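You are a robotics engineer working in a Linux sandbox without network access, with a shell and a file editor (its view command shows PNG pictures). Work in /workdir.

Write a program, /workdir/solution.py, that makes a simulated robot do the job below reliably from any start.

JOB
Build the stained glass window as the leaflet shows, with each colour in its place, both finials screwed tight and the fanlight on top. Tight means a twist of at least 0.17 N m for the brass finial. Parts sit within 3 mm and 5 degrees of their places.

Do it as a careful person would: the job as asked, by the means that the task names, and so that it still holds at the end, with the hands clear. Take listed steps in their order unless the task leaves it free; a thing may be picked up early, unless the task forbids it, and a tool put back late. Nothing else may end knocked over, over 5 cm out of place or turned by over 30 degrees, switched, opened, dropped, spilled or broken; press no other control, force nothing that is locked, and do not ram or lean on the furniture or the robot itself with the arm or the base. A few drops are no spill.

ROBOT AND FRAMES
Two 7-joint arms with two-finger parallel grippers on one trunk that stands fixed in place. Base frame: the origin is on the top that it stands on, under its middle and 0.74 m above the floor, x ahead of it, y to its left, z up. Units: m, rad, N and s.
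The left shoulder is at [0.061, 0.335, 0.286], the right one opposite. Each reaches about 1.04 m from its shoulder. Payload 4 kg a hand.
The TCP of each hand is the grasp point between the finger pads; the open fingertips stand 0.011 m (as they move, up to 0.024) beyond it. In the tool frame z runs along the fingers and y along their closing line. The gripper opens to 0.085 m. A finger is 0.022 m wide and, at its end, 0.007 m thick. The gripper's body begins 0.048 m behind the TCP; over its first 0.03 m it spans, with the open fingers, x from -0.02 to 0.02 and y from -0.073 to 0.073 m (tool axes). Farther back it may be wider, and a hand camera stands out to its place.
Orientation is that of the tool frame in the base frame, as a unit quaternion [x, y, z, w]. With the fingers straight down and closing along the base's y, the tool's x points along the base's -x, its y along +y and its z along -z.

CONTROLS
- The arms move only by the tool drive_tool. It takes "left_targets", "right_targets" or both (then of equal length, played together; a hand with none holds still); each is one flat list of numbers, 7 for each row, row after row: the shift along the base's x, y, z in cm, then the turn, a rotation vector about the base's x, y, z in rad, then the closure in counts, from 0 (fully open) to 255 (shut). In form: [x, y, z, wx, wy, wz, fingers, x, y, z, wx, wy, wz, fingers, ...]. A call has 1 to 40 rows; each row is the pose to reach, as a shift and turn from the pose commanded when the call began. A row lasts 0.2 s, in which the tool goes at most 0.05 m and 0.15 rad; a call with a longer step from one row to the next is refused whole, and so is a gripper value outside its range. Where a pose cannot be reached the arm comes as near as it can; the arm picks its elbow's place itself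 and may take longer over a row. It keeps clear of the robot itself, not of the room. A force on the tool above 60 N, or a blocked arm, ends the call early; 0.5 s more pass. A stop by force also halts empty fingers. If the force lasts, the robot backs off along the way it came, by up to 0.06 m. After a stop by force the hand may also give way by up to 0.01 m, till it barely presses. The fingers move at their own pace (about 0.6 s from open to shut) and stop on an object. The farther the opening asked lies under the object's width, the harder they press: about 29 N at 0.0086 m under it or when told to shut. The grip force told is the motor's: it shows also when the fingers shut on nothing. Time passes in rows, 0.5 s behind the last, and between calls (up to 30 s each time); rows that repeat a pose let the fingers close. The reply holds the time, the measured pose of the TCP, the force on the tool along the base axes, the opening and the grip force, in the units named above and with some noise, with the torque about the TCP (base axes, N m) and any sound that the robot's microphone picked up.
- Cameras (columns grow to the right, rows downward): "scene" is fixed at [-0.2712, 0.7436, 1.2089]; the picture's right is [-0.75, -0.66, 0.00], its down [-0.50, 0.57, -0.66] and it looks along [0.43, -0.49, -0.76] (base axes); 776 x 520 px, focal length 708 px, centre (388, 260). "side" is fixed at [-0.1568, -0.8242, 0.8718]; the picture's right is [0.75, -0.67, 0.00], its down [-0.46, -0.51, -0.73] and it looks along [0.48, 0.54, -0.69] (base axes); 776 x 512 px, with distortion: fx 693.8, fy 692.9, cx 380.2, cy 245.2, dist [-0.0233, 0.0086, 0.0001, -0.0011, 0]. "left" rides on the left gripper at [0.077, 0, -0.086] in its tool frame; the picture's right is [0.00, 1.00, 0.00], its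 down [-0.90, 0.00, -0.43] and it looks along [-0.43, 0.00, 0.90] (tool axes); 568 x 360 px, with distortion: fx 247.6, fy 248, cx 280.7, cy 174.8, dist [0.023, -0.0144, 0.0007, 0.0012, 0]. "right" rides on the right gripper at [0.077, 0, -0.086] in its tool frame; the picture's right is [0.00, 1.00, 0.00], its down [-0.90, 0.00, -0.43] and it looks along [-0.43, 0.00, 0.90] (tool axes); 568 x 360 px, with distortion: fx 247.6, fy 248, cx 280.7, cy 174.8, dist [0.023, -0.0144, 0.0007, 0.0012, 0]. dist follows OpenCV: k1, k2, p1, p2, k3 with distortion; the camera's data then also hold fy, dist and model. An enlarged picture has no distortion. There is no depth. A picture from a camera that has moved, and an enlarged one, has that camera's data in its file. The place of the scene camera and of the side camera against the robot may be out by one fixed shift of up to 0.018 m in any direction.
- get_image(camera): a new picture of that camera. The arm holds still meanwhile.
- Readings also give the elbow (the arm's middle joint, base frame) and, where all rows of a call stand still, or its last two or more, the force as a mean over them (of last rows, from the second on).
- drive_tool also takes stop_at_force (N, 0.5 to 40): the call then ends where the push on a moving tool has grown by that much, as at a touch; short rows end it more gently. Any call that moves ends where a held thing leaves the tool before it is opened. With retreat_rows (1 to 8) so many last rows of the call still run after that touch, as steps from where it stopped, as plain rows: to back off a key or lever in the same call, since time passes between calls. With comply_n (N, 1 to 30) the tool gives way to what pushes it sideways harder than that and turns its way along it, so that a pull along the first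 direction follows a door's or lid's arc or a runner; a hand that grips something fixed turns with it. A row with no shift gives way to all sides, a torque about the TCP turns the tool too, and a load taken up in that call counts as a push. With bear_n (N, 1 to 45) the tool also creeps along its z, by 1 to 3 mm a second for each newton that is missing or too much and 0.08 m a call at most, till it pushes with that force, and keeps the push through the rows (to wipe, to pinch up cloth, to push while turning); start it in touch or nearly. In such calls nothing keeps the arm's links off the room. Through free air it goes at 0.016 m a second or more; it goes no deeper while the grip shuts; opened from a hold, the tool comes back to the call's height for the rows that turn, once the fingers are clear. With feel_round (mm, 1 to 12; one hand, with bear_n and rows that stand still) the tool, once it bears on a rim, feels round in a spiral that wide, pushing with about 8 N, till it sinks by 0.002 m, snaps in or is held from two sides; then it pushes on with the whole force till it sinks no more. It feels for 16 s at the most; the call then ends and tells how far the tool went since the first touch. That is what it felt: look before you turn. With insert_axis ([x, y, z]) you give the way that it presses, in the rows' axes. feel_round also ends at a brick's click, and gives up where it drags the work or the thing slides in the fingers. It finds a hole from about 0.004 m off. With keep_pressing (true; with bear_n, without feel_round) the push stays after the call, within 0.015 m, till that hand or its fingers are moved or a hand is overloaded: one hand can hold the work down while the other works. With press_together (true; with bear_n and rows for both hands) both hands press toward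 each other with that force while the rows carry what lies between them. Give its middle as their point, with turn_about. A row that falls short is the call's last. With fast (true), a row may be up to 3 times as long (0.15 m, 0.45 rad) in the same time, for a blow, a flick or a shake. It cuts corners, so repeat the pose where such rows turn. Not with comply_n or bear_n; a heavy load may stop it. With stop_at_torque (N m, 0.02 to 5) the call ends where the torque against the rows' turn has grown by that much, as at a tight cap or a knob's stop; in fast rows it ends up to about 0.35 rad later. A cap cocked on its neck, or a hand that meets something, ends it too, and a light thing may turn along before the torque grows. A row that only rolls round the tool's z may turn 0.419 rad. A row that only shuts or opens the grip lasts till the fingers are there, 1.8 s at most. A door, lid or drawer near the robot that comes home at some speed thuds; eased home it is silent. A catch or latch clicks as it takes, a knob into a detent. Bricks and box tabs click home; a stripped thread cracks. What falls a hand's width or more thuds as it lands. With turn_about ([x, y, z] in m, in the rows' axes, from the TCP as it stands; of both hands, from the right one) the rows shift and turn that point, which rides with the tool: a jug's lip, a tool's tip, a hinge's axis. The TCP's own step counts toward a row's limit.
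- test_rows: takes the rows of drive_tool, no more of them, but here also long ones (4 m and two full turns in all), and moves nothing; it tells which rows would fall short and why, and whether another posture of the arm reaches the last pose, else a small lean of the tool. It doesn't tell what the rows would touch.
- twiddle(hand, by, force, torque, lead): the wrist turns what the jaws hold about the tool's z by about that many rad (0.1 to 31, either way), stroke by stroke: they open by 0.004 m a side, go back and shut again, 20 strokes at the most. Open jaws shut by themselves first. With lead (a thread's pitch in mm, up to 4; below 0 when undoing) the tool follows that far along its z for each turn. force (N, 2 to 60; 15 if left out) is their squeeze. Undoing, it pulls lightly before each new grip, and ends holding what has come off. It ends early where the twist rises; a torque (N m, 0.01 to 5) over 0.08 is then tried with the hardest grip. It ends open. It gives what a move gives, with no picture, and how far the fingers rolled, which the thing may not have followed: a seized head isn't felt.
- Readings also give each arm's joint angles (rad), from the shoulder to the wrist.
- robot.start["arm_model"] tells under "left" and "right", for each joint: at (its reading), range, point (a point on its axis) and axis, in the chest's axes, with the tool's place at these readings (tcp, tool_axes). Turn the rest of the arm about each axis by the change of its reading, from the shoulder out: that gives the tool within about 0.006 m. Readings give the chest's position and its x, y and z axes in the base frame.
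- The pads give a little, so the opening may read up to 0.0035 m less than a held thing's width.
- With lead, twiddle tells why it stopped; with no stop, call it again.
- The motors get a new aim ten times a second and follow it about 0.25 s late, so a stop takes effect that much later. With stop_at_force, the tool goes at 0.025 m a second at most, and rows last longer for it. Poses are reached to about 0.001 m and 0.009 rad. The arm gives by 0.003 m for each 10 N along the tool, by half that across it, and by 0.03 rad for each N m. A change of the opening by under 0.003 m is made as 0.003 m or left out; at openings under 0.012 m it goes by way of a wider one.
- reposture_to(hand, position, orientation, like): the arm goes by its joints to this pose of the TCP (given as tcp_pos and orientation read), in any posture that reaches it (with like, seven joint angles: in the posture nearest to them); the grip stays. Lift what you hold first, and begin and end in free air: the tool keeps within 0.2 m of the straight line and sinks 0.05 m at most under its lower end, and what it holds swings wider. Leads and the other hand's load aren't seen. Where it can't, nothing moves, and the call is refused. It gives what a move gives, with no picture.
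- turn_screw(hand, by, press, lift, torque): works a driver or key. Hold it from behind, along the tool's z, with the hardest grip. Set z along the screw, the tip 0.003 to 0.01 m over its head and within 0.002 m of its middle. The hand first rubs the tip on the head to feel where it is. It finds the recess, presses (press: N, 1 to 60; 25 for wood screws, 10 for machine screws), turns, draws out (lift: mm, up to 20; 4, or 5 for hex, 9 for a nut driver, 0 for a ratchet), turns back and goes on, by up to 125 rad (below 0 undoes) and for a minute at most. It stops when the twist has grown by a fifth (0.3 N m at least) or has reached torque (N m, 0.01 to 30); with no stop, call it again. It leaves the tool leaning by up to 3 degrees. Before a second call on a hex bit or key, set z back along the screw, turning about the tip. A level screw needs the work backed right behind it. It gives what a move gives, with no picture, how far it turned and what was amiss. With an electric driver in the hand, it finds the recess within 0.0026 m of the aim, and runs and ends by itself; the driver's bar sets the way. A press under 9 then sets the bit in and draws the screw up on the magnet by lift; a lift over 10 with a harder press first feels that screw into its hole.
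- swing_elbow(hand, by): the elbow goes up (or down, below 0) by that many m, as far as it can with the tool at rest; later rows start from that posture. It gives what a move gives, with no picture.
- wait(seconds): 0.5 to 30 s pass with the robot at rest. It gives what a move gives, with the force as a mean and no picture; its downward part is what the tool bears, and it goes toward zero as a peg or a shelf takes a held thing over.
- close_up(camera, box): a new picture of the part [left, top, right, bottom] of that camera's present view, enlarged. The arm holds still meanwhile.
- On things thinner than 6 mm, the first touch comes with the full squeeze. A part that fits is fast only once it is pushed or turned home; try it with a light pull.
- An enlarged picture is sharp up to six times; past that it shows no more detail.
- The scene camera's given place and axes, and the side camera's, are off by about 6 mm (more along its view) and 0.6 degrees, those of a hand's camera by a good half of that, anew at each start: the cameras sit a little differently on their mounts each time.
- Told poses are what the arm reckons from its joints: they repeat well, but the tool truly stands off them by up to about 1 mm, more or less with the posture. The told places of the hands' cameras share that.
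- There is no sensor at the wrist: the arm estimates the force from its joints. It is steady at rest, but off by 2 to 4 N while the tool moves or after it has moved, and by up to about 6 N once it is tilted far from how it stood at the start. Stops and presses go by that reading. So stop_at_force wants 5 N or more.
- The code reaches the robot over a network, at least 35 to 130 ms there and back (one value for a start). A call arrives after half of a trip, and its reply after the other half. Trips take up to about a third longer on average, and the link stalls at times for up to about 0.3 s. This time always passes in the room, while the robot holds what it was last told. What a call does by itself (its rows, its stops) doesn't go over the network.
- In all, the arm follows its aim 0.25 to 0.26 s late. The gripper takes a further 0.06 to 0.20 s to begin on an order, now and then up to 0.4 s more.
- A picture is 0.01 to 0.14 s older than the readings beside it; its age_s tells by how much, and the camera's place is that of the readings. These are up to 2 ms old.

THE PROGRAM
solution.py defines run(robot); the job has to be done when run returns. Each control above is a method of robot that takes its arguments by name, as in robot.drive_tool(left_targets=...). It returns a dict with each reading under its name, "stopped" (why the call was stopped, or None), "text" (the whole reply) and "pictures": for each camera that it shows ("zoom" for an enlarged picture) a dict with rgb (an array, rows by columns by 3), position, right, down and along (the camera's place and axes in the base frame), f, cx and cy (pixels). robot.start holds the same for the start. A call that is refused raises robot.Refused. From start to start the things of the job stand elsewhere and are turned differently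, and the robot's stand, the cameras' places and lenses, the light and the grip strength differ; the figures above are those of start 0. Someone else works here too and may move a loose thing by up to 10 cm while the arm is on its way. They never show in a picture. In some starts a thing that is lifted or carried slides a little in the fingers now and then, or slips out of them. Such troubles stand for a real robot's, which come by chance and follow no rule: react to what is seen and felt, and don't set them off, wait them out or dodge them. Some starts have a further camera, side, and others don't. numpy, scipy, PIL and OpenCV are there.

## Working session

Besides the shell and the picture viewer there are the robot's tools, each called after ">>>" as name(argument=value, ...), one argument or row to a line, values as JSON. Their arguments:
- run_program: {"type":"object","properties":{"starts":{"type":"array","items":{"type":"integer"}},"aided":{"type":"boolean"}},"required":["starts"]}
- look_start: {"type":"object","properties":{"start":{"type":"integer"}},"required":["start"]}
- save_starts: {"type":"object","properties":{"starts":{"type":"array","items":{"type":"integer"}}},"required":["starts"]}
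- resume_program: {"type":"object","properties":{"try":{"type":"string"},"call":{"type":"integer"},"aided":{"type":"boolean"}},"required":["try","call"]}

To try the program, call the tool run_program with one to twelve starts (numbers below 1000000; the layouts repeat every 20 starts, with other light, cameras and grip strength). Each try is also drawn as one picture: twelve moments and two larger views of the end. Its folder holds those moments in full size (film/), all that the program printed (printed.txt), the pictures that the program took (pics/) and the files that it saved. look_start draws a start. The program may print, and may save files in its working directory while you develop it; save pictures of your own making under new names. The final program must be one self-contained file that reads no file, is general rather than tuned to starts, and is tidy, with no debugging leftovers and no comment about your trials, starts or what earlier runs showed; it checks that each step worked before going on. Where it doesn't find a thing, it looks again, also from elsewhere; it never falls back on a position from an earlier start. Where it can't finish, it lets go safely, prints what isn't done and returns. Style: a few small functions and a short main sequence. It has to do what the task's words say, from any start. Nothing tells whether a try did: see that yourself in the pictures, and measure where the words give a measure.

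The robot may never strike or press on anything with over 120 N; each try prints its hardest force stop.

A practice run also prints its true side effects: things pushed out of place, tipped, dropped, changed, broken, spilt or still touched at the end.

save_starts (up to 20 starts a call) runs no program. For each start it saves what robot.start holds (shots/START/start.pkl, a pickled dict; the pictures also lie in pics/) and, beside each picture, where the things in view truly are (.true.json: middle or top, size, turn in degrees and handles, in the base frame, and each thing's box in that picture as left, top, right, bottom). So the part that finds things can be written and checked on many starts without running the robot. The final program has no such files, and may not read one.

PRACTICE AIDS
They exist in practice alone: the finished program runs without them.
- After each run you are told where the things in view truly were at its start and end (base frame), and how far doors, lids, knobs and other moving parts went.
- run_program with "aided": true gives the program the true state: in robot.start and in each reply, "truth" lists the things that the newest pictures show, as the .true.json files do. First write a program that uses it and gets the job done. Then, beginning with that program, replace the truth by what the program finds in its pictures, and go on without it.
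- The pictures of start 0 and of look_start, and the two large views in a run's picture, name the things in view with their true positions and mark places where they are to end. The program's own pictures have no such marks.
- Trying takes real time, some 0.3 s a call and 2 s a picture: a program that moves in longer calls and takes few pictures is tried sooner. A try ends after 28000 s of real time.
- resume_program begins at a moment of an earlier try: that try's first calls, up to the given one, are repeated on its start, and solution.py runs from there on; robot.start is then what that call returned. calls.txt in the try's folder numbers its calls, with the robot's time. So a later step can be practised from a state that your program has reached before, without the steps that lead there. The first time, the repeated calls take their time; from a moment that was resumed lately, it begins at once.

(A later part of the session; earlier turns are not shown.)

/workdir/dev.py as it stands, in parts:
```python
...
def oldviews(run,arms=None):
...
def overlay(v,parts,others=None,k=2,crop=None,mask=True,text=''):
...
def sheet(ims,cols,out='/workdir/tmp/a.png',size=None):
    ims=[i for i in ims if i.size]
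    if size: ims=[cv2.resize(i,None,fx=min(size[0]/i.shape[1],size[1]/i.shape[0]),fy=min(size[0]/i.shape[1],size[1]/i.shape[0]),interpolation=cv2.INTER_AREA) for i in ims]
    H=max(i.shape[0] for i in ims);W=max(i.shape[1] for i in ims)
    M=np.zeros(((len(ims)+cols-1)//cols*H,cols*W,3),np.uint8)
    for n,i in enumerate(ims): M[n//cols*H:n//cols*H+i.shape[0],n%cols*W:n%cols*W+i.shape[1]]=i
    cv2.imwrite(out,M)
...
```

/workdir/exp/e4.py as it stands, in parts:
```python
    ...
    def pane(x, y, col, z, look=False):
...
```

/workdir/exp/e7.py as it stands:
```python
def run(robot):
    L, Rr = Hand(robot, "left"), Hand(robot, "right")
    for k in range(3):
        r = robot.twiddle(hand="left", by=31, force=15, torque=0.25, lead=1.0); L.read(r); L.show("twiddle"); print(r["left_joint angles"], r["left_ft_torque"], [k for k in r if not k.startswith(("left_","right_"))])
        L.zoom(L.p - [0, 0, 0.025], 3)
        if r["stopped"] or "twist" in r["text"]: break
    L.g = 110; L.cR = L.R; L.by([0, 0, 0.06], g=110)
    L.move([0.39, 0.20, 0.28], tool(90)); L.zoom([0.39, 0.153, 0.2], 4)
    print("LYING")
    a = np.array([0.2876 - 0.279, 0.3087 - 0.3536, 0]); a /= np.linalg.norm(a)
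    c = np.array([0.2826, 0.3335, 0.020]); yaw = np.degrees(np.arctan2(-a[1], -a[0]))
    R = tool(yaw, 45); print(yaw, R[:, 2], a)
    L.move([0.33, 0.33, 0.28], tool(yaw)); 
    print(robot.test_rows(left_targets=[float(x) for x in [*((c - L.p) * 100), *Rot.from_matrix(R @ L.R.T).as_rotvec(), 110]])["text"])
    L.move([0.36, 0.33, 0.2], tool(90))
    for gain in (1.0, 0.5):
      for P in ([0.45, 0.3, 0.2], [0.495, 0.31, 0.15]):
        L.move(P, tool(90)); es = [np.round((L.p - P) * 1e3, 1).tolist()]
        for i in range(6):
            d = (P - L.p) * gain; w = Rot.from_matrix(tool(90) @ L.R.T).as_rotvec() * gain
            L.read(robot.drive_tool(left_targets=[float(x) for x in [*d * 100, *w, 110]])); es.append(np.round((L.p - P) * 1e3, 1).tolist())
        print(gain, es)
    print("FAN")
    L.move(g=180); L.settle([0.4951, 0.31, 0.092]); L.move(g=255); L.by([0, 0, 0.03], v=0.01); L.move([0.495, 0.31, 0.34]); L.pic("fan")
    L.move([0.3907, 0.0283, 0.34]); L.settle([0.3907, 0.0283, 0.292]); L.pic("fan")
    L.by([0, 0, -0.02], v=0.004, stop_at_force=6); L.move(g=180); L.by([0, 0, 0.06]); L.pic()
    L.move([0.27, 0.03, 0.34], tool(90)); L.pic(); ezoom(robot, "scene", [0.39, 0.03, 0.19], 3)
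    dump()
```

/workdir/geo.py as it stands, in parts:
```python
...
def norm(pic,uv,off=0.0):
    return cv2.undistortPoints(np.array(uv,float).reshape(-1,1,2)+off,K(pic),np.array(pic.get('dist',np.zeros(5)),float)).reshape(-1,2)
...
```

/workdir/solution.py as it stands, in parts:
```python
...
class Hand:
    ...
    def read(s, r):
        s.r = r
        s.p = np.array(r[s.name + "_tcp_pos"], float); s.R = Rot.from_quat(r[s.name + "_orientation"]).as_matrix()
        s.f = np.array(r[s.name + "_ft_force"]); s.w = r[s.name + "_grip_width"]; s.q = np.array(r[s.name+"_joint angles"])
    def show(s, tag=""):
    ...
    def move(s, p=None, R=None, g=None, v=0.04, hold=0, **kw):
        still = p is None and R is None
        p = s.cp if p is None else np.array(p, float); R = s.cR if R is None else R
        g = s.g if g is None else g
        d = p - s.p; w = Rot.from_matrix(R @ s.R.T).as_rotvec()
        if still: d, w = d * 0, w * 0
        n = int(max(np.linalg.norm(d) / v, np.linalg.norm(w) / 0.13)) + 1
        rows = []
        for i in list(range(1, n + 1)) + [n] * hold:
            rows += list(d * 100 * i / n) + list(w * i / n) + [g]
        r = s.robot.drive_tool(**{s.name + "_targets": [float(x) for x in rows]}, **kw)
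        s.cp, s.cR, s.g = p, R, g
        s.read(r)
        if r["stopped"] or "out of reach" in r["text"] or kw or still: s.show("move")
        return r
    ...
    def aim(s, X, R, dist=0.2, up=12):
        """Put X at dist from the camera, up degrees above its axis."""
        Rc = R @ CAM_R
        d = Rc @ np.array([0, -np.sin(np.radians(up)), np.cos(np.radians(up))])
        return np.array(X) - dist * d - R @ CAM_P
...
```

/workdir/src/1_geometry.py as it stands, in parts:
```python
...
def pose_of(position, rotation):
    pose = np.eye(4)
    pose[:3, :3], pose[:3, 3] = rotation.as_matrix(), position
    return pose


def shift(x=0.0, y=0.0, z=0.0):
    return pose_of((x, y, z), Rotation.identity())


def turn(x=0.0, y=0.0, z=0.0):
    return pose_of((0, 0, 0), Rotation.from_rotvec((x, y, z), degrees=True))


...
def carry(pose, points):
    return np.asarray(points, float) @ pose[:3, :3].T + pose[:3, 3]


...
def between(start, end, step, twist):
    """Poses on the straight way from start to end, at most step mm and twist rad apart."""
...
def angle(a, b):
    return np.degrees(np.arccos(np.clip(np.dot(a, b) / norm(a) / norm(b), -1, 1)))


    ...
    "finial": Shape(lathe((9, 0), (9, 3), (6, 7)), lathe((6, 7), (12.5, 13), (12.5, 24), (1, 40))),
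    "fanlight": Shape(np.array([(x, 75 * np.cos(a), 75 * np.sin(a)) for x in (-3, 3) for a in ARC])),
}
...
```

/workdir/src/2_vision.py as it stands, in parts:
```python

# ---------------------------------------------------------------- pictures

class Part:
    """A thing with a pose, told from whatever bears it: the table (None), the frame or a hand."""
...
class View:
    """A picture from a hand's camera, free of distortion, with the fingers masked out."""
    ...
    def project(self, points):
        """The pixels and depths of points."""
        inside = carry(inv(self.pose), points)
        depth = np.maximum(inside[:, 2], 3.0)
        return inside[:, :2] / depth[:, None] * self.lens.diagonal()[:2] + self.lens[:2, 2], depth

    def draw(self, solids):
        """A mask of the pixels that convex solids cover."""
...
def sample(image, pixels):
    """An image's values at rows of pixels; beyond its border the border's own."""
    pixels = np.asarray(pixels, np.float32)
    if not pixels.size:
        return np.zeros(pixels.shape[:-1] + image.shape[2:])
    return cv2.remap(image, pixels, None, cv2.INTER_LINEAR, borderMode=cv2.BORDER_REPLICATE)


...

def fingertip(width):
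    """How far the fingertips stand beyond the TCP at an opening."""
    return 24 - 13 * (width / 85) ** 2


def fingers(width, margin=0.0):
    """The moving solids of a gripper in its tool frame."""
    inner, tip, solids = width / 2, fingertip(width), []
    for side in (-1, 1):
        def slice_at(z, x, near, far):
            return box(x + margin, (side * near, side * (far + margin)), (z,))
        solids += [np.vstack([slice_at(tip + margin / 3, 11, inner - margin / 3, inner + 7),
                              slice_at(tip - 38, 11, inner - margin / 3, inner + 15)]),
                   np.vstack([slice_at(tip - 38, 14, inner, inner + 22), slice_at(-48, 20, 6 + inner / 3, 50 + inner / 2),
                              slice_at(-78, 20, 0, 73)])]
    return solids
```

View /workdir/tmp/a.png

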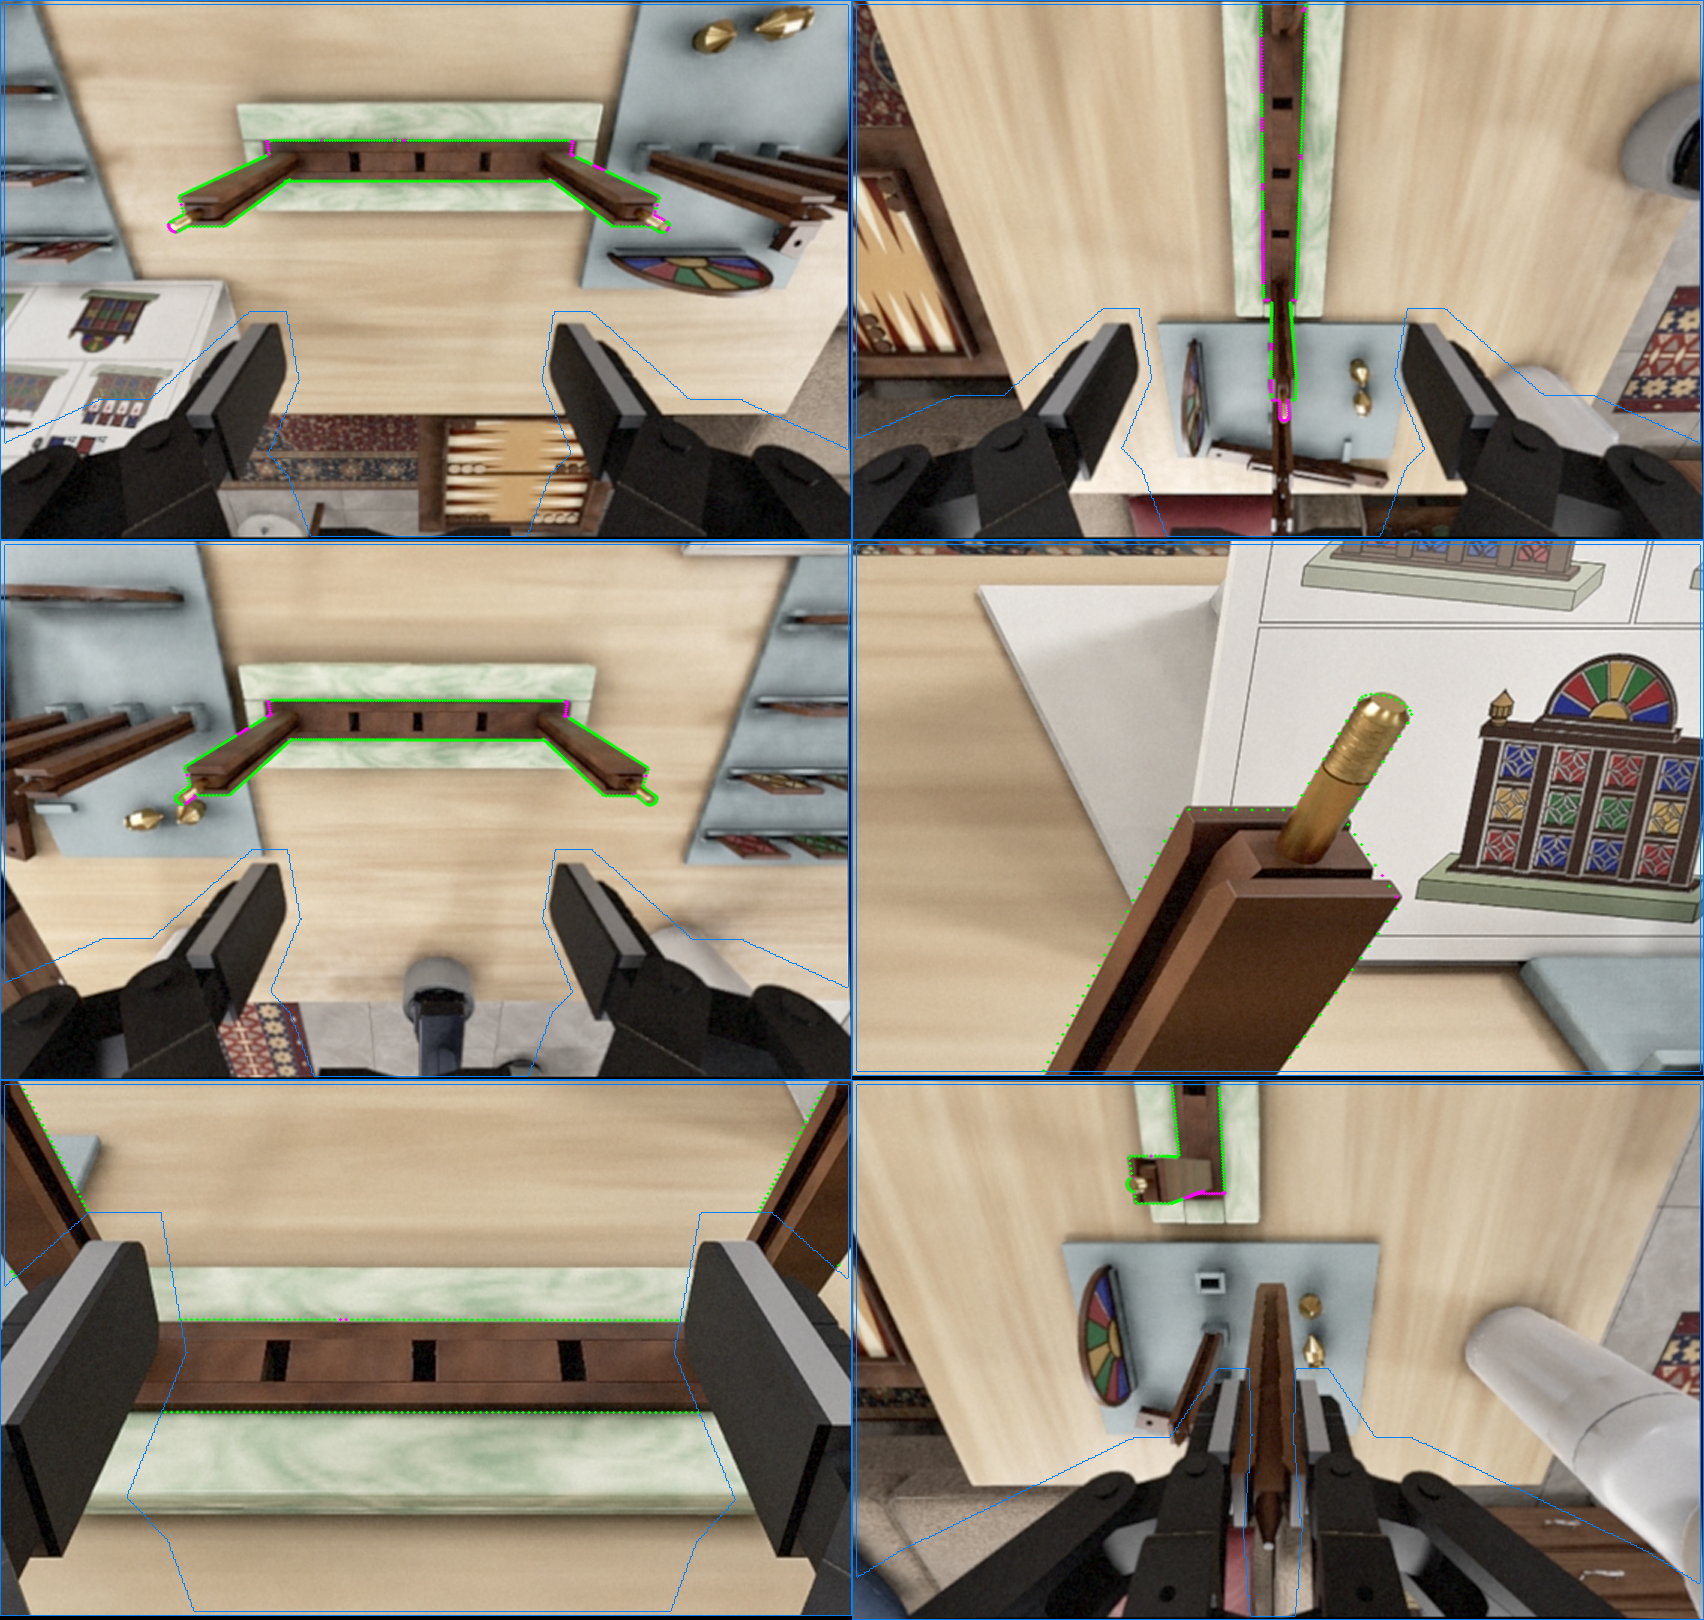

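```bash
cd /workdir && python3 - <<'E'
import re
s=open('src/2_vision.py').read()
i=s.index('def fingertip'); 
open('src/2_vision.py','w').write(s[:i].rstrip()+'\n')
E
cat > src/4_arm.py <<'E'


# ---------------------------------------------------------------- arms

class Mishap(Exception):
    """Something isn't as expected, and the table has to be looked over anew."""


def hand_pose(position, yaw, pitch=0.0):
    """Fingers down, then leaned away from the camera by pitch; at yaw 0 the camera is on the robot's side."""
    return shift(*position) @ turn(z=yaw) @ turn(y=180 - pitch)


def fingertip(width):
    """How far the fingertips stand beyond the TCP at an opening."""
    return 24 - 13 * (width / 85) ** 2


def fingers(width, margin=0.0):
    """The moving solids of a gripper in its tool frame."""
    inner, tip, solids = width / 2, fingertip(width), []
    for side in (-1, 1):
        def cut(z, x, near, far):
            return box(x + margin, (side * (near - margin / 3), side * (far + margin)), (z,))
        solids += [np.vstack([cut(tip + margin / 3, 11, inner, inner + 7), cut(tip - 40, 11, inner, inner + 15)]),
                   np.vstack([cut(tip - 40, 11, inner, inner + 15), cut(tip - 54, 19.5, inner, inner + 22),
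                              cut(-60, 19.5, inner / 3, 55 + inner / 3), cut(-78, 19.5, 0, 65 + inner / 5)])]
    return solids


class Arm:
    def __init__(self, robot, name):
        self.robot, self.name, self.side = robot, name, 1 if name == "left" else -1
        self.shoulder = np.array([61.0, 335.0 * self.side, 286.0])
        self.rest = hand_pose((300, 620 * self.side, 430), 180)
        self.camera_error, self.closure, self.held = np.eye(4), 0, None
        self.read(robot.start)
        self.aim = self.pose
        first = self.look()
        self.mount, self.lens, self.size = inv(self.pose) @ first.told, first.lens, np.array(first.blue.shape[::-1])

    def read(self, reply):
        position, orientation = (reply[f"{self.name}_{key}"] for key in ("tcp_pos", "orientation"))
        self.pose = pose_of(1000 * np.array(position), Rotation.from_quat(orientation))
        self.width = 1000 * reply[self.name + "_grip_width"]
        self.torque = np.array(reply[self.name + "_ft_torque"])
        return reply

    def rows(self, poses):
        steps = [gap(self.aim, pose) for pose in poses]
        return {self.name + "_targets": [float(n) for way, spin in steps for n in (*way / 10, *spin, self.closure)]}

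    def reaches(self, *path):
        poses = [pose for a, b in zip((self.aim, *path), path) for pose in between(a, b, 250, 1.0)]
        try:
            return "every row is in reach" in self.robot.test_rows(**self.rows(poses))["text"]
        except self.robot.Refused:
            return False

    def move(self, goal, step=40.0, **options):
        """Goes straight to a pose; tells whether something stopped it on the way."""
        poses = between(self.aim, goal, step, 0.13)
        for first in range(0, len(poses), 40):
            part = poses[first:first + 40]
            reply = self.read(self.robot.drive_tool(**self.rows(part), **options))
            short = reply["stopped"] or "out of reach" in reply["text"]
            self.aim = self.pose if short else part[-1]
            if self.held and self.width < 2:
                raise Mishap(f"the {self.held.kind} slipped out of the fingers")
            if short:
                return True
        return False

    def follow(self, *path):
        for pose in path:
            way, spin = gap(self.aim, pose)
            if (norm(way) > 0.2 or norm(spin) > 0.002) and self.move(pose) and self.move(pose):
                raise Mishap(f"the {self.name} arm was held up on its way")

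    def open(self, width):
        """Sets the opening; 0 grips."""
        self.closure = 255 if width <= 0 else round(np.interp(width, (0, 18, 25, 42, 49, 85), (250, 200, 180, 130, 110, 0)))
        self.read(self.robot.drive_tool(**self.rows([self.aim])))

    def swing_to(self, goal, like=None):
        """Goes to a pose by the joints, in whatever posture reaches it."""
        reply = self.read(self.robot.reposture_to(
            hand=self.name, position=(goal[:3, 3] / 1000).tolist(),
            orientation=Rotation.from_matrix(goal[:3, :3]).as_quat().tolist(), **({"like": like} if like else {})))
        self.aim = self.pose if reply["stopped"] else goal

    def park(self):
        """Rises and stands aside, with the elbow up."""
        if norm(gap(self.pose, self.rest)[0]) > 10:
            self.move(shift(z=max(self.rest[2, 3] - self.aim[2, 3], 0)) @ self.aim)
            self.swing_to(self.rest, like=[-0.87, 0.2, 0.0, 1.25, 0.0, 1.7, 0.8])

    def look(self, points=None):
        """Takes a picture; with points, one enlarged as far as it still shows them."""
        if points is None:
            return View(self.robot.get_image(camera=self.name)["pictures"][self.name], self)
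        inside = carry(inv(self.pose @ self.mount), points) @ self.lens.T
        pixels = np.clip(inside[:, :2] / np.maximum(inside[:, 2:], 10), 0, self.size)
        low, high = pixels.min(0) - 14, pixels.max(0) + 14
        half = self.size / 2 * np.clip(((high - low) / self.size).max(), 0.2, 0.9)
        middle = np.clip((low + high) / 2, half, self.size - half)
        reply = self.robot.close_up(camera=self.name, box=np.r_[middle - half, middle + half].tolist())
        return View(reply["pictures"]["zoom"], self)
E
cat > exp/hooks.py <<'E'

# ======================= dev hooks =======================
import pickle, time
np.set_printoptions(precision=2, suppress=True, linewidth=200)
LOG, STATE = [], dict(tag="", truth=None, time=0, calls=0)
def six(T): return np.r_[T[:3,3], Rotation.from_matrix(T[:3,:3]).as_rotvec(degrees=True)]
class Spy:
    def __init__(s, robot): s._r = robot; s.start = robot.start; s.Refused = robot.Refused
    def __getattr__(s, name):
        f = getattr(s._r, name)
        def call(**kw):
            try: r = f(**kw)
            except s.Refused as e:
                print("   REFUSED", name, str(e)[:200]); raise
            STATE["calls"] += 1
            if "time" in r: STATE["time"] = r["time"]
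            if r.get("truth"): STATE["truth"] = r["truth"]
            if name != "test_rows":
                extra = [l for l in r["text"].split("\n") if l.startswith("heard") or "out of reach" in l]
                if r.get("stopped") or extra: print("   #%d t=%s %s" % (STATE["calls"], STATE["time"], name), (r.get("stopped") or "")[:90], [e[:150] for e in extra])
            elif "every row is in reach" not in r["text"]: STATE["why"] = r["text"]
            return r
        return call
_view_init = View.__init__
def _logged(self, picture, arm):
    _view_init(self, picture, arm); self.index = len(LOG)
    LOG.append(dict(tag=STATE["tag"], hand=arm.name, pose=arm.pose, width=arm.width, pic=picture, error=arm.camera_error, truth=STATE["truth"], call=STATE["calls"], time=STATE["time"]))
View.__init__ = _logged
def dump():
    pickle.dump(LOG, open("log.pkl", "wb")); print("\n" * 3000)
E
cat > exp/s1.py <<'E'
def run(robot):
    robot = Spy(robot)
    arms = [Arm(robot, n) for n in ("left", "right")]
    try:
        for a in arms: a.park(); print(a.name, STATE["time"], a.robot.wait(seconds=0.5)[a.name+"_joint angles"])
        for a in arms:
            STATE["tag"] = "survey"
            far = 440 if a.side > 0 else 540
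            for k, y in enumerate(np.linspace(far, 0, 8)):
                a.follow(hand_pose(((230, 470, 350)[k % 3], (y + 50) * a.side, 420), 180 - 90 * a.side, -15)); a.look()
            F = [t for t in STATE["truth"] if "frame" in t["name"]][0]["centre"]
            STATE["tag"] = "cal"
            for yaw, dx, dy in ((90, 100, -50), (90, -100, -50), (180, 40, 0), (270, -100, 50), (270, 100, 50)):
                a.follow(hand_pose((1000 * F[0] + dx, 1000 * F[1] + dy * a.side, 290), 180 + (yaw - 180) * a.side)); a.look()
            a.park(); print(a.name, STATE["time"], a.robot.wait(seconds=0.5)[a.name+"_joint angles"])
    finally: dump()
E
cat > mk <<'E'
#!/bin/bash
cd /workdir; cat src/*.py exp/hooks.py exp/$1.py > solution.py; python3 -m py_compile solution.py
E
chmod +x mk; ./mk s1
```

```text
(no output)
```

>>> run_program(
  starts=[2,7],
  aided=true,
)

```text
start 2: the program ran to its end; ended at 114 s after 66 calls; force stops 0; side effects: none; picture: runs/012_start2/film.png
truly, at the start (base frame, m): orosi window frame middle [0.393, 0.028, 0.103], turned -93.0 degrees; grooved bar middle [0.39, 0.37, 0.102], turned -90.0 degrees; grooved bar middle [0.39, 0.31, 0.102], turned -90.0 degrees; grooved bar middle [0.39, 0.25, 0.102], turned -90.0 degrees; red pane middle [0.405, -0.42, 0.033], turned -90.0 degrees; blue pane middle [0.405, -0.5, 0.033], turned -90.0 degrees; blue pane middle [0.48, -0.5, 0.033], turned -90.0 degrees; red pane middle [0.48, -0.34, 0.033], turned -90.0 degrees; yellow pane middle [0.33, -0.34, 0.033], turned -90.0 degrees; green pane middle [0.255, -0.42, 0.033], turned -90.0 degrees; green pane middle [0.33, -0.42, 0.033], turned -90.0 degrees; yellow pane middle [0.48, -0.42, 0.033], turned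 -90.0 degrees; blue pane middle [0.405, -0.34, 0.033], turned -90.0 degrees; red pane middle [0.255, -0.34, 0.033], turned -90.0 degrees; red pane middle [0.33, -0.5, 0.033], turned -90.0 degrees; blue pane middle [0.255, -0.5, 0.033], turned -90.0 degrees
truly, at the end (base frame, m): orosi window frame middle [0.393, 0.028, 0.103], turned -93.0 degrees; grooved bar middle [0.39, 0.37, 0.102], turned -90.0 degrees; grooved bar middle [0.39, 0.31, 0.102], turned -90.0 degrees; grooved bar middle [0.39, 0.25, 0.102], turned -90.0 degrees; red pane middle [0.405, -0.42, 0.033], turned -90.0 degrees; blue pane middle [0.405, -0.5, 0.033], turned -90.0 degrees; blue pane middle [0.48, -0.5, 0.033], turned -90.0 degrees; red pane middle [0.48, -0.34, 0.033], turned -90.0 degrees; yellow pane middle [0.33, -0.34, 0.033], turned -90.0 degrees; green pane middle [0.255, -0.42, 0.033], turned -90.0 degrees; green pane middle [0.33, -0.42, 0.033], turned -90.0 degrees; yellow pane middle [0.48, -0.42, 0.033], turned -90.0 degrees; blue pane middle [0.405, -0.34, 0.033], turned -90.0 degrees; red pane middle [0.255, -0.34, 0.033], turned -90.0 degrees; red pane middle [0.33, -0.5, 0.033], turned -90.0 degrees; blue pane middle [0.255, -0.5, 0.033], turned -90.0 degrees

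start 7: the program ran to its end; ended at 106 s after 66 calls; force stops 0; side effects: none; picture: runs/012_start7/film.png
truly, at the start (base frame, m): orosi window frame middle [0.28, 0.02, 0.103], turned -90.0 degrees; grooved bar middle [0.29, 0.37, 0.102], turned -90.0 degrees; grooved bar middle [0.29, 0.31, 0.102], turned -90.0 degrees; grooved bar middle [0.29, 0.25, 0.102], turned -90.0 degrees; red pane middle [0.316, -0.423, 0.033], turned -90.0 degrees; blue pane middle [0.317, -0.503, 0.033], turned -90.0 degrees; blue pane middle [0.392, -0.502, 0.033], turned -90.0 degrees; red pane middle [0.391, -0.342, 0.033], turned -90.0 degrees; yellow pane middle [0.241, -0.343, 0.033], turned -90.0 degrees; green pane middle [0.166, -0.424, 0.033], turned -90.0 degrees; green pane middle [0.241, -0.423, 0.033], turned -90.0 degrees; yellow pane middle [0.391, -0.422, 0.033], turned -90.0 degrees; blue pane middle [0.316, -0.343, 0.033], turned -90.0 degrees; red pane middle [0.165, -0.344, 0.033], turned -90.0 degrees; red pane middle [0.242, -0.503, 0.033], turned -90.0 degrees; blue pane middle [0.167, -0.504, 0.033], turned -90.0 degrees
truly, at the end (base frame, m): orosi window frame middle [0.28, 0.02, 0.103], turned -90.0 degrees; grooved bar middle [0.29, 0.37, 0.102], turned -90.0 degrees; grooved bar middle [0.29, 0.31, 0.102], turned -90.0 degrees; grooved bar middle [0.29, 0.25, 0.102], turned -90.0 degrees; red pane middle [0.316, -0.423, 0.033], turned -90.0 degrees; blue pane middle [0.317, -0.503, 0.033], turned -90.0 degrees; blue pane middle [0.392, -0.502, 0.033], turned -90.0 degrees; red pane middle [0.391, -0.342, 0.033], turned -90.0 degrees; yellow pane middle [0.241, -0.343, 0.033], turned -90.0 degrees; green pane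 middle [0.166, -0.424, 0.033], turned -90.0 degrees; green pane middle [0.241, -0.423, 0.033], turned -90.0 degrees; yellow pane middle [0.391, -0.422, 0.033], turned -90.0 degrees; blue pane middle [0.316, -0.343, 0.033], turned -90.0 degrees; red pane middle [0.165, -0.344, 0.033], turned -90.0 degrees; red pane middle [0.242, -0.503, 0.033], turned -90.0 degrees; blue pane middle [0.167, -0.504, 0.033], turned -90.0 degrees
```

```bash
cd /workdir; for i in 2 7; do grep -v '^$' runs/012_start$i/printed.txt; done; head -12 runs/012_start2/calls.txt | tr '\n' ';'; cat > tmp/t2.py <<'E'
from dev import *
V,A=oldviews('012_start7')
sheet([overlay(v,[],k=1,text=v.tag) for v in V[2:28]],5,size=(380,240))
E
./py tmp/t2.py
```

```text
left 7.2 [-0.902, 0.155, -0.028, 1.295, 0.007, 1.693, 0.876]
right 18.1 [-0.874, 0.152, 0.005, 1.299, 0.003, 1.689, 0.881]
left 65.2 [-0.86, 0.154, 0.026, 1.3, -0.003, 1.689, 0.881]
right 112.8 [-0.855, 0.152, 0.033, 1.299, -0.007, 1.689, 0.883]
left 6.3 [-0.895, 0.155, -0.01, 1.297, -0.003, 1.691, 0.887]
right 19.0 [-0.85, 0.157, 0.045, 1.292, -0.01, 1.698, 0.888]
left 60.2 [-0.88, 0.154, 0.003, 1.297, 0.0, 1.691, 0.881]
right 105.2 [-0.853, 0.152, 0.031, 1.299, 0.0, 1.689, 0.885]
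1 0.1 s get_image;2 0.2 s get_image;3 1.6 s drive_tool;4 7.2 s reposture_to;5 8.4 s wait;6 9.6 s drive_tool;7 18.1 s reposture_to;8 19.2 s wait;9 22.5 s drive_tool;10 22.6 s get_image;11 25.4 s drive_tool;12 25.5 s get_image;
```

View /workdir/tmp/a.png

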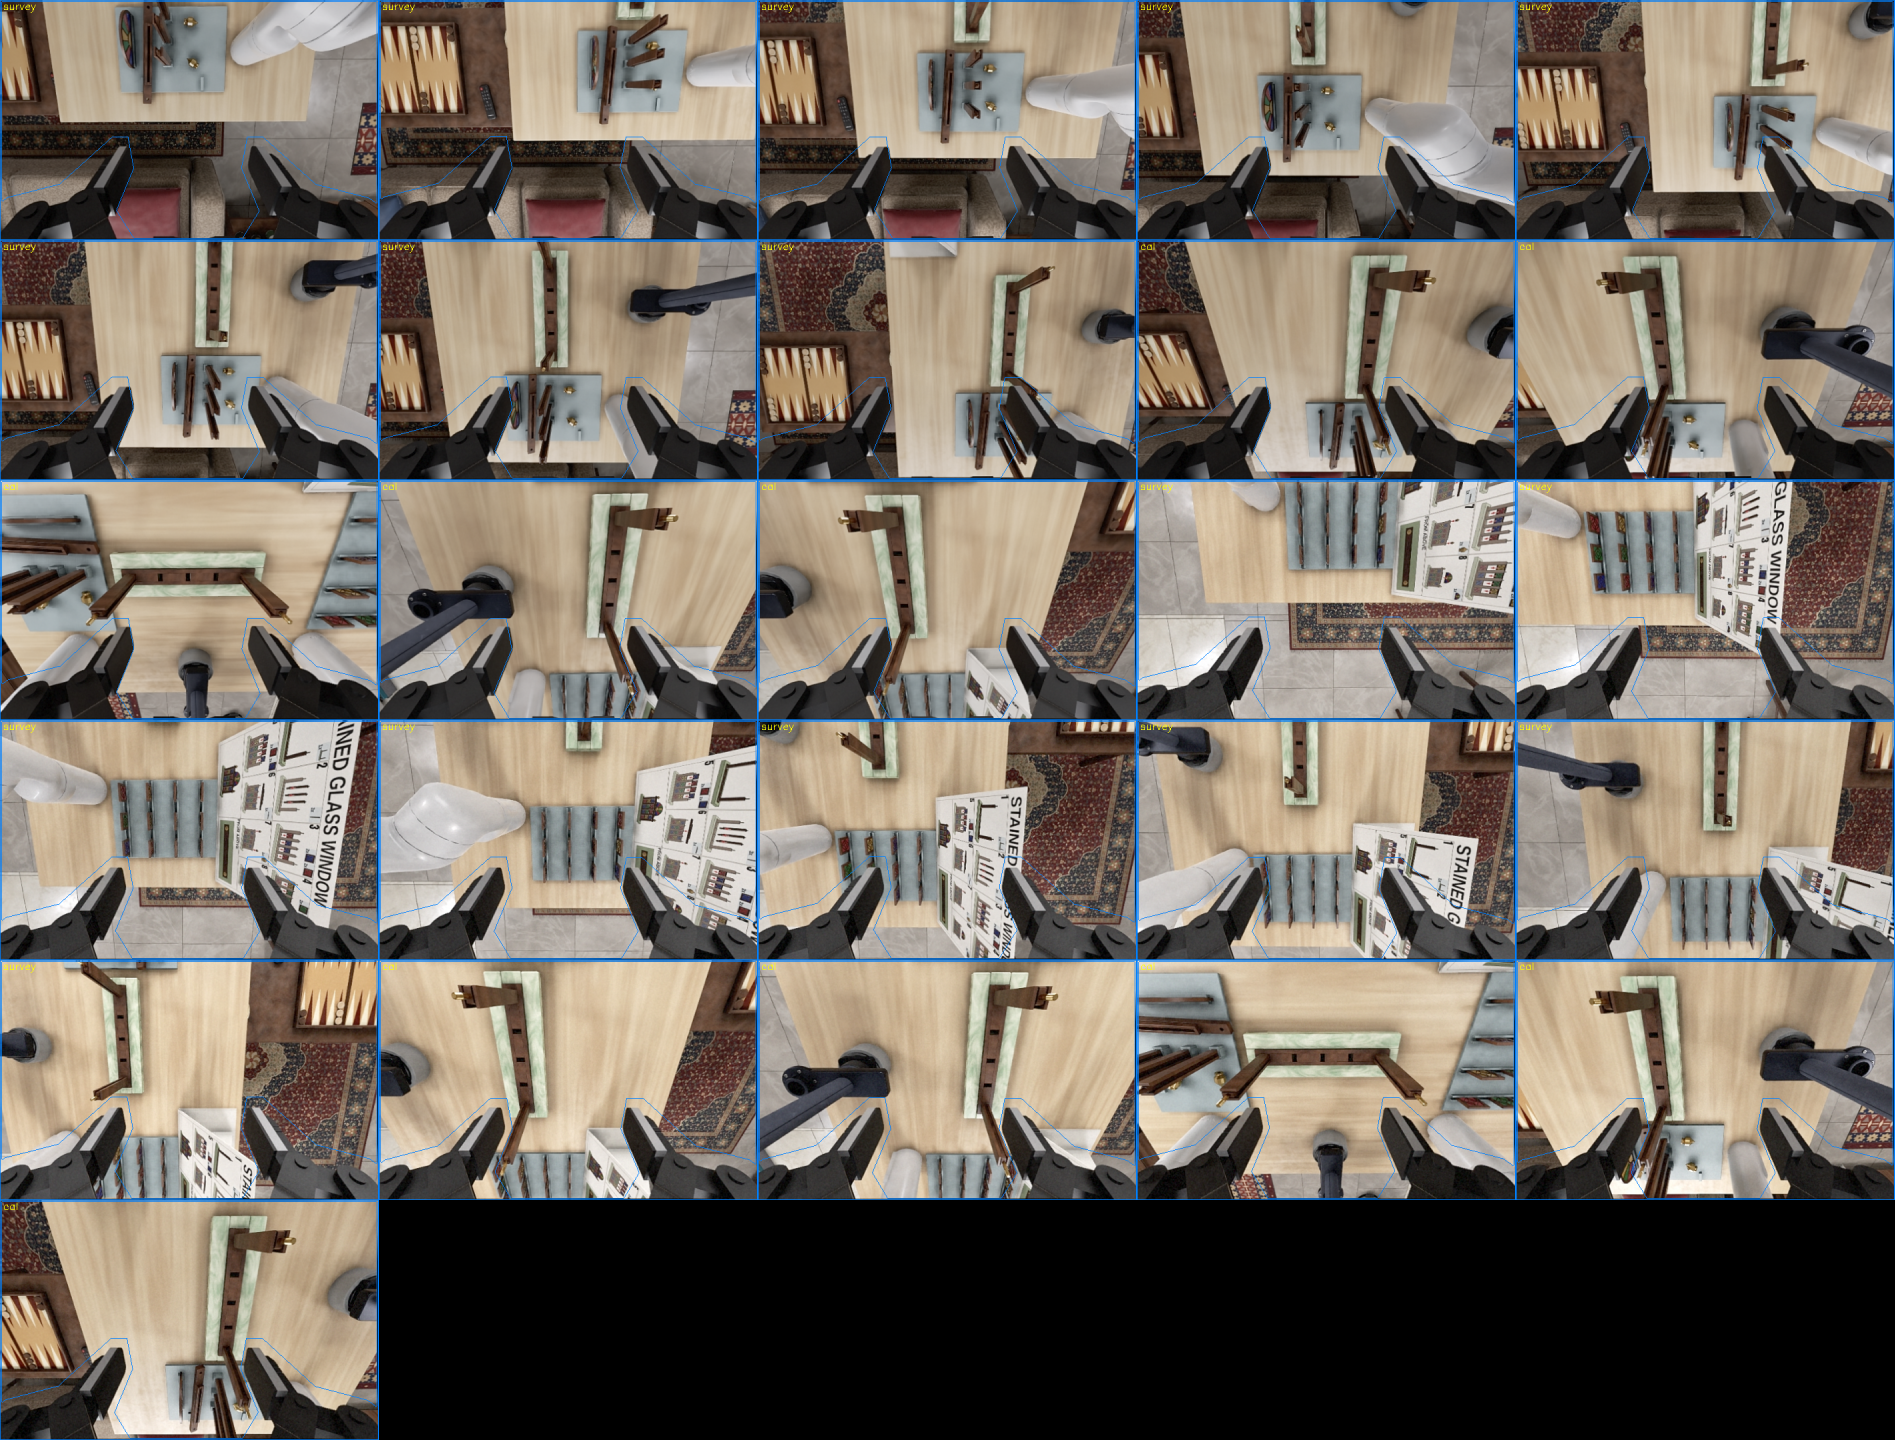

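```bash
cd /workdir && cat > src/3_search.py <<'E'


# ---------------------------------------------------------------- finding parts

CELL, GRID_LOW, GRID_SIZE = 4.0, np.array([70.0, -660.0, -2.0]), np.array([165, 305, 62])
LYING = {"bar": [turn(x=90), turn(y=90)], "pane": [turn(y=90)], "fanlight": [turn(y=90)],
         "rail": [turn(y=90), turn(y=180)], "finial": [turn(y=90)], "frame": []}
GLASS = {"red": (1, 0.2, 0.2), "yellow": (1, 0.7, 0.25), "green": (0.35, 1, 0.4), "blue": (0.3, 0.3, 1)}


def darkness(view):
    """Per pixel: whether it is darker than the table, whether it is brass, and whether it counts at all."""
    spots = view.project(np.mgrid[150:560:15, -540:440:15, 0:1].reshape(3, -1).T)[0]
    spots = spots[sample(view.masked, spots[:, None])[:, 0] == 0, None]
    _, green, blue = cv2.GaussianBlur(view.rgb, (0, 0), 0.7).transpose(2, 0, 1)
    warmth = (green - blue) / (green + blue + 10)
    dark = np.clip((0.72 - blue / np.percentile(sample(blue, spots), 60)) / 0.17, 0, 1)
    brass = np.clip((warmth - np.percentile(sample(warmth, spots), 80) - 0.05) / 0.07, 0, 1)
    return (np.dstack([dark, brass, np.ones_like(dark)]) * (1 - view.masked[..., None])).astype(np.float32)


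class Space:
    """Cells over the table, each with how well the views agree that something dark, or brass, fills it."""

    def __init__(self, views):
        sums = np.zeros((*GRID_SIZE, 3), np.float32)
        for view in views:
            layers, camera = darkness(view), view.lens @ inv(view.pose)[:3] @ shift(*GRID_LOW)
            for level in range(1, GRID_SIZE[2] - 1):
                plane = camera @ [[0, CELL, 0], [CELL, 0, 0], [0, 0, CELL * level], [0, 0, 1]]
                sums[:, :, level] += cv2.warpPerspective(layers, plane, tuple(GRID_SIZE[1::-1]),
                                                         flags=cv2.INTER_LINEAR | cv2.WARP_INVERSE_MAP)
        seen = np.maximum(sums[..., 2], 3)
        self.dark, self.brass = (sums[..., 0] / seen) ** 3, (sums[..., 1] / seen) ** 2
        ground = cv2.morphologyEx((self.dark[:, :, 1] < 0.1).astype(np.uint8), cv2.MORPH_CLOSE, np.ones((21, 21)))
        self.dark *= cv2.erode(ground, np.ones((5, 5)))[..., None]
        self.brass *= cv2.erode(ground, np.ones((5, 5)))[..., None]
        self.random = np.random.default_rng(0)

    def explain(self, part):
        """Empties the cells that a known part accounts for."""
        cells = np.argwhere((self.dark > 0.05) | (self.brass > 0.05))
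        cells = cells[norm(cells * CELL + GRID_LOW - part.middle, axis=1) < part.shape.radius + 8]
        inside = tuple(cells[part.shape.distance(carry(inv(part.pose), cells * CELL + GRID_LOW)) < 6].T)
        self.dark[inside], self.brass[inside] = 0, 0

    def search(self, kind):
        """The pose in which a part of that kind best fills the cells, and how well it does."""
        shape, random, field = SHAPES[kind], self.random, self.brass if kind == "finial" else self.dark
        points = random.uniform(shape.corners.min(0) - 10, shape.corners.max(0) + 10, (8000, 3))
        distance = shape.distance(points)
        body, shell = points[distance < -1][:80] - shape.middle, points[(distance > 5) & (distance < 10)][:80] - shape.middle
        cells, count = np.argwhere(field > 0.4) * CELL + GRID_LOW, 8000
        if not len(cells):
            return np.eye(4), 0.0
        loose = kind != "frame"
        rests = Rotation.from_matrix([pose[:3, :3] for pose in [np.eye(4)] + LYING[kind]])
        turns = Rotation.from_rotvec(random.normal(0, 0.6, (count, 3)) * (random.random((count, 1)) < 0.3 * loose)) \
            * Rotation.from_euler("z", random.uniform(0, 2 * np.pi, count)) * rests[random.integers(len(rests), size=count)]
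        middles = random.choice(cells, count) - turns.apply(random.choice(body, count))
        for spread in (12, 9, 6, 4, 3, 2, 1.5, 1, 0):
            if not loose:
                middles[:, 2] = shape.middle[2]
            spots = middles[:, None] + np.r_[body, shell] @ turns.as_matrix().transpose(0, 2, 1)
            index = np.clip(np.rint((spots - GRID_LOW) / CELL).astype(int), 0, GRID_SIZE - 1)
            filled = field[index[..., 0], index[..., 1], index[..., 2]]
            scores = filled[:, :len(body)].mean(1) - 0.8 * filled[:, len(body):].mean(1)
            best = np.repeat(np.argsort(-scores)[:15 + int(12 * spread)], 12)
            noise = random.normal(0, spread / 2, (len(best), 6)) * (np.arange(len(best)) % 12 > 0)[:, None]
            middles = middles[best] + noise[:, :3]
            turns = Rotation.from_rotvec(noise[:, 3:] * (loose, loose, 1) / shape.radius) * turns[best]
        return pose_of(middles[0], turns[0]) @ shift(*-shape.middle), scores.max()


def about_middle(part, *turns):
    return [part.pose @ shift(*part.shape.middle) @ change @ shift(*-part.shape.middle) for change in turns]


def symmetries(kind):
    """The turns about its middle that leave a part as it is."""
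    rounds = [turn(z=a) for a in range(0, 360, 30 if kind == "finial" else 180)]
    return [turn(x=a) @ spin for a in ((0, 90, 180, 270) if kind == "pane" else (0,)) for spin in rounds]


def guesses(part):
    """Poses of a part that look much alike from afar."""
    if part.kind == "finial":
        lying = [turn(z=yaw) @ turn(y=90) for yaw in range(0, 360, 45)]
        return [shift(*part.middle) @ pose @ shift(*-part.shape.middle) for pose in [np.eye(4)] + lying]
    turns = {"bar": [turn(x=end) @ turn(z=roll) for end in (0, 180) for roll in (0, 90)],
             "rail": [turn(y=roll) for roll in (0, 90, 180, 270)]}
    return about_middle(part, *turns.get(part.kind, [np.eye(4)]))


def identify(part, views, others):
    """Fits each guess of a loose part's pose to the views and keeps the best; returns how well it agrees."""
    part.local = max(about_middle(part, *symmetries(part.kind)), key=lambda pose: pose[2, 2])
    spin = 0.01 if part.kind == "finial" else 10
    results = []
    for part.local in guesses(part):
        results.append((fit(part, views, others, (5, 5, 5, 10, 10, spin)), part.local))
    quality, part.local = max(results, key=lambda result: result[0])
    return quality


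def glass_colour(pane, views, others):
    """The colour of a pane, from the views in which its face shows."""
    face = carry(pane.pose, np.mgrid[0:1, -13:14:2, 16:40:2].reshape(3, -1).T)
    total = np.zeros(3)
    for view in views:
        eye = view.pose[:3, 3]
        facing = abs(np.cos(np.radians(angle(pane.middle - eye, pane.pose[:3, 0]))))
        nearer = [solid for part in others if norm(part.middle - eye) < norm(pane.middle - eye) - 10
                  and part.kind != "frame" for solid in part.solids()]
        pixels = view.project(face)[0][:, None]
        shown = sample(view.masked | view.draw(nearer), pixels)[:, 0] == 0
        if facing > 0.25:
            rgb = sample(view.rgb, pixels)[shown, 0]
            total += facing * ((rgb - rgb.min(1, keepdims=True)) / (rgb.max(1, keepdims=True) + 20)).sum(0)
    return min(GLASS, key=lambda name: angle(total + 1e-9, np.array(GLASS[name]) - min(GLASS[name]))), total
E
cat > tmp/t3.py <<'E'
from dev import *
import sys,time
def analyse(run,verbose=True):
    V,A=oldviews(run); V=[v for v in V if v and v.tag in('survey','cal')]
    S=[v for v in V if v.tag=='survey']
    t=time.time(); sp=Space(S); t1=time.time()-t
    pose,sc=sp.search('frame'); F=Part('frame',pose)
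    print(run,'frame',six(pose),round(sc,2),round(t1,2))
    for a in A.values():
        q=fit(F,[v for v in V if v.arm is a],[],(5,5,.1,.02,.02,2),arm=a,reach=9); q=fit(F,[v for v in V if v.arm is a],[],(5,5,.1,.02,.02,2),arm=a,reach=4); print('  ',a.name,round(q,2),six(F.pose),six(a.camera_error))
    sp=Space(V); P=[F]; top=np.dstack([sp.dark.max(2)]*2+[np.maximum(sp.dark.max(2),sp.brass.max(2))]); top[...,0]*=1-sp.brass.max(2); sp.explain(F)
    truth={}
    for v in V:
        for t in v.entry['truth'] or []: truth[(t['name'],tuple(t['centre']))]=1
    for kind,n in (('rail',1),('fanlight',1),('bar',3),('pane',12),('finial',2)):
        for i in range(n+1):
            t=time.time(); pose,sc=sp.search(kind); p=Part(kind,pose); t1=time.time()-t
            near=[v for v in V if not sample(v.masked,v.project([p.middle])[0][:,None]).any()]
            q=identify(p,near,P) if near else 0
            tr=min(truth,key=lambda k:norm(np.array(k[1])*1000-p.middle)); d=p.middle-np.array(tr[1])*1000
            col=glass_colour(p,near,P) if kind=='pane' else ''
            if verbose: print('  ',kind if i<n else 'EXTRA '+kind,round(sc,2),round(q,2),len(near),p.middle.round(0),'up',p.pose[:3,2],(tr[0][:6],d) if norm(d)<20 else '',col,round(t1,2),round(time.time()-t,2))
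            if i<n: P.append(p); sp.explain(p)
    return V,P,top
if __name__=='__main__':
    V,P,top=analyse(sys.argv[1])
    sheet([cv2.resize((top*255).astype(np.uint8),None,fx=2.6,fy=2.6)]+[overlay(V[i],P,k=1.5,mask=False) for i in (2,3,15)],2)
E
./py tmp/t3.py 012_start2
```

```text
012_start2 frame [393.67  26.7   -0.     0.     0.   177.62] 0.67 1.66
   left 0.85 [393.28  28.79  -0.01  -0.04  -0.02 177.28] [-1.71 -2.16 -1.4   0.08 -0.41 -0.21]
   right 0.87 [393.05  28.04   0.    -0.04  -0.02 177.23] [-0.54 -0.52  6.48  0.   -0.03 -0.05]
   rail 0.74 0.73 18 [394.  58.  45.] up [-0.02  0.    1.  ]   0.15 0.57
   EXTRA rail 0.82 0.82 18 [393.  17.   7.] up [ 0.09 -0.    1.  ]   0.14 0.59
   fanlight 0.7 0.53 11 [ 254. -391.   31.] up [ 0.03 -0.02  1.  ]   0.13 0.19
   EXTRA fanlight 0.7 0.53 11 [ 479. -378.   32.] up [-0.05 -0.06  1.  ]   0.13 0.19
   bar 0.88 0.76 18 [397.  17.   3.] up [-0.12 -0.96 -0.24]   0.13 0.54
   bar 0.79 0.49 14 [ 323. -407.   16.] up [-0.02 -1.   -0.05]   0.16 0.58
   bar 0.81 0.68 13 [390. 371.  99.] up [-0.    0.01  1.  ] ('groove', array([ 0.21,  1.26, -2.91]))  0.13 0.52
   EXTRA bar 0.73 0.69 14 [390. 251.  99.] up [-0.  0.  1.] ('groove', array([ 0.11,  1.14, -2.96]))  0.13 0.61
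   pane 0.85 0.62 11 [ 479. -420.   36.] up [-0.06 -0.03  1.  ] ('yellow', array([-0.7 , -0.29,  3.46])) ('yellow', array([68.72, 43.75,  0.  ])) 0.12 0.2
   pane 0.93 0.94 6 [ 254. -500.   32.] up [ 0.02 -0.03  1.  ] ('blue p', array([-0.79, -0.06, -1.05])) ('blue', array([ 4.44,  0.  , 25.83])) 0.13 0.17
   pane 0.88 0.73 13 [ 405. -341.   32.] up [ 0. -0.  1.] ('blue p', array([-0.01, -1.  , -0.87])) ('blue', array([ 9.4,  0. , 42.5])) 0.16 0.26
   pane 0.85 0.54 12 [ 405. -424.   22.] up [-0.06  0.24  0.97] ('red pa', array([ -0.13,  -3.81, -10.88])) ('red', array([47.32,  2.1 ,  0.02])) 0.13 0.23
   pane 0.87 0.58 6 [ 478. -500.   23.] up [-0.04 -0.06  1.  ] ('blue p', array([ -1.64,  -0.25, -10.24])) ('blue', array([ 0.  ,  3.68, 34.94])) 0.13 0.18
   pane 0.78 0.49 11 [495. 286.  22.] up [0.05 0.02 1.  ]  ('yellow', array([53.9 , 19.25, 37.94])) 0.13 0.23
   pane 0.84 0.65 9 [ 405. -500.   21.] up [-0.06  0.04  1.  ] ('blue p', array([  0.01,  -0.18, -12.18])) ('blue', array([ 0.91,  0.69, 38.8 ])) 0.13 0.21
   pane 0.77 0.33 17 [384. -74.  12.] up [-0.21 -0.98 -0.06]  ('yellow', array([422.29, 190.55,   0.  ])) 0.12 0.27
   pane 0.87 0.72 13 [ 480. -341.   26.] up [ 0.   -0.01  1.  ] ('red pa', array([ 0.03, -0.6 , -7.03])) ('red', array([141.73,  29.89,   0.16])) 0.12 0.23
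   pane 0.8 0.41 12 [494. 337.  25.] up [ 0.04 -0.22  0.97]  ('yellow', array([59.66, 22.17, 40.76])) 0.12 0.22
   pane 0.73 0.25 19 [398. 146.  13.] up [ 0.79 -0.5   0.37]  ('yellow', array([236.07,  90.76,   0.  ])) 0.12 0.29
   pane 0.78 0.36 8 [ 552. -307.   57.] up [0.32 0.7  0.64]  ('yellow', array([186.19,  74.11,   5.16])) 0.16 0.23
   EXTRA pane 0.81 0.44 8 [ 556. -311.   34.] up [0.12 0.61 0.78]  ('yellow', array([0., 0., 0.])) 0.12 0.2
   finial 0.53 0.61 18 [286.  34.  14.] up [0.61 0.77 0.17]   0.11 1.69
   finial 0.5 0.56 11 [253. 366.  20.] up [-0.81  0.58 -0.09]   0.14 1.18
   EXTRA finial 0.39 0.4 4 [ 557. -581.   44.] up [-0.52  0.85  0.01]   0.11 0.51
```

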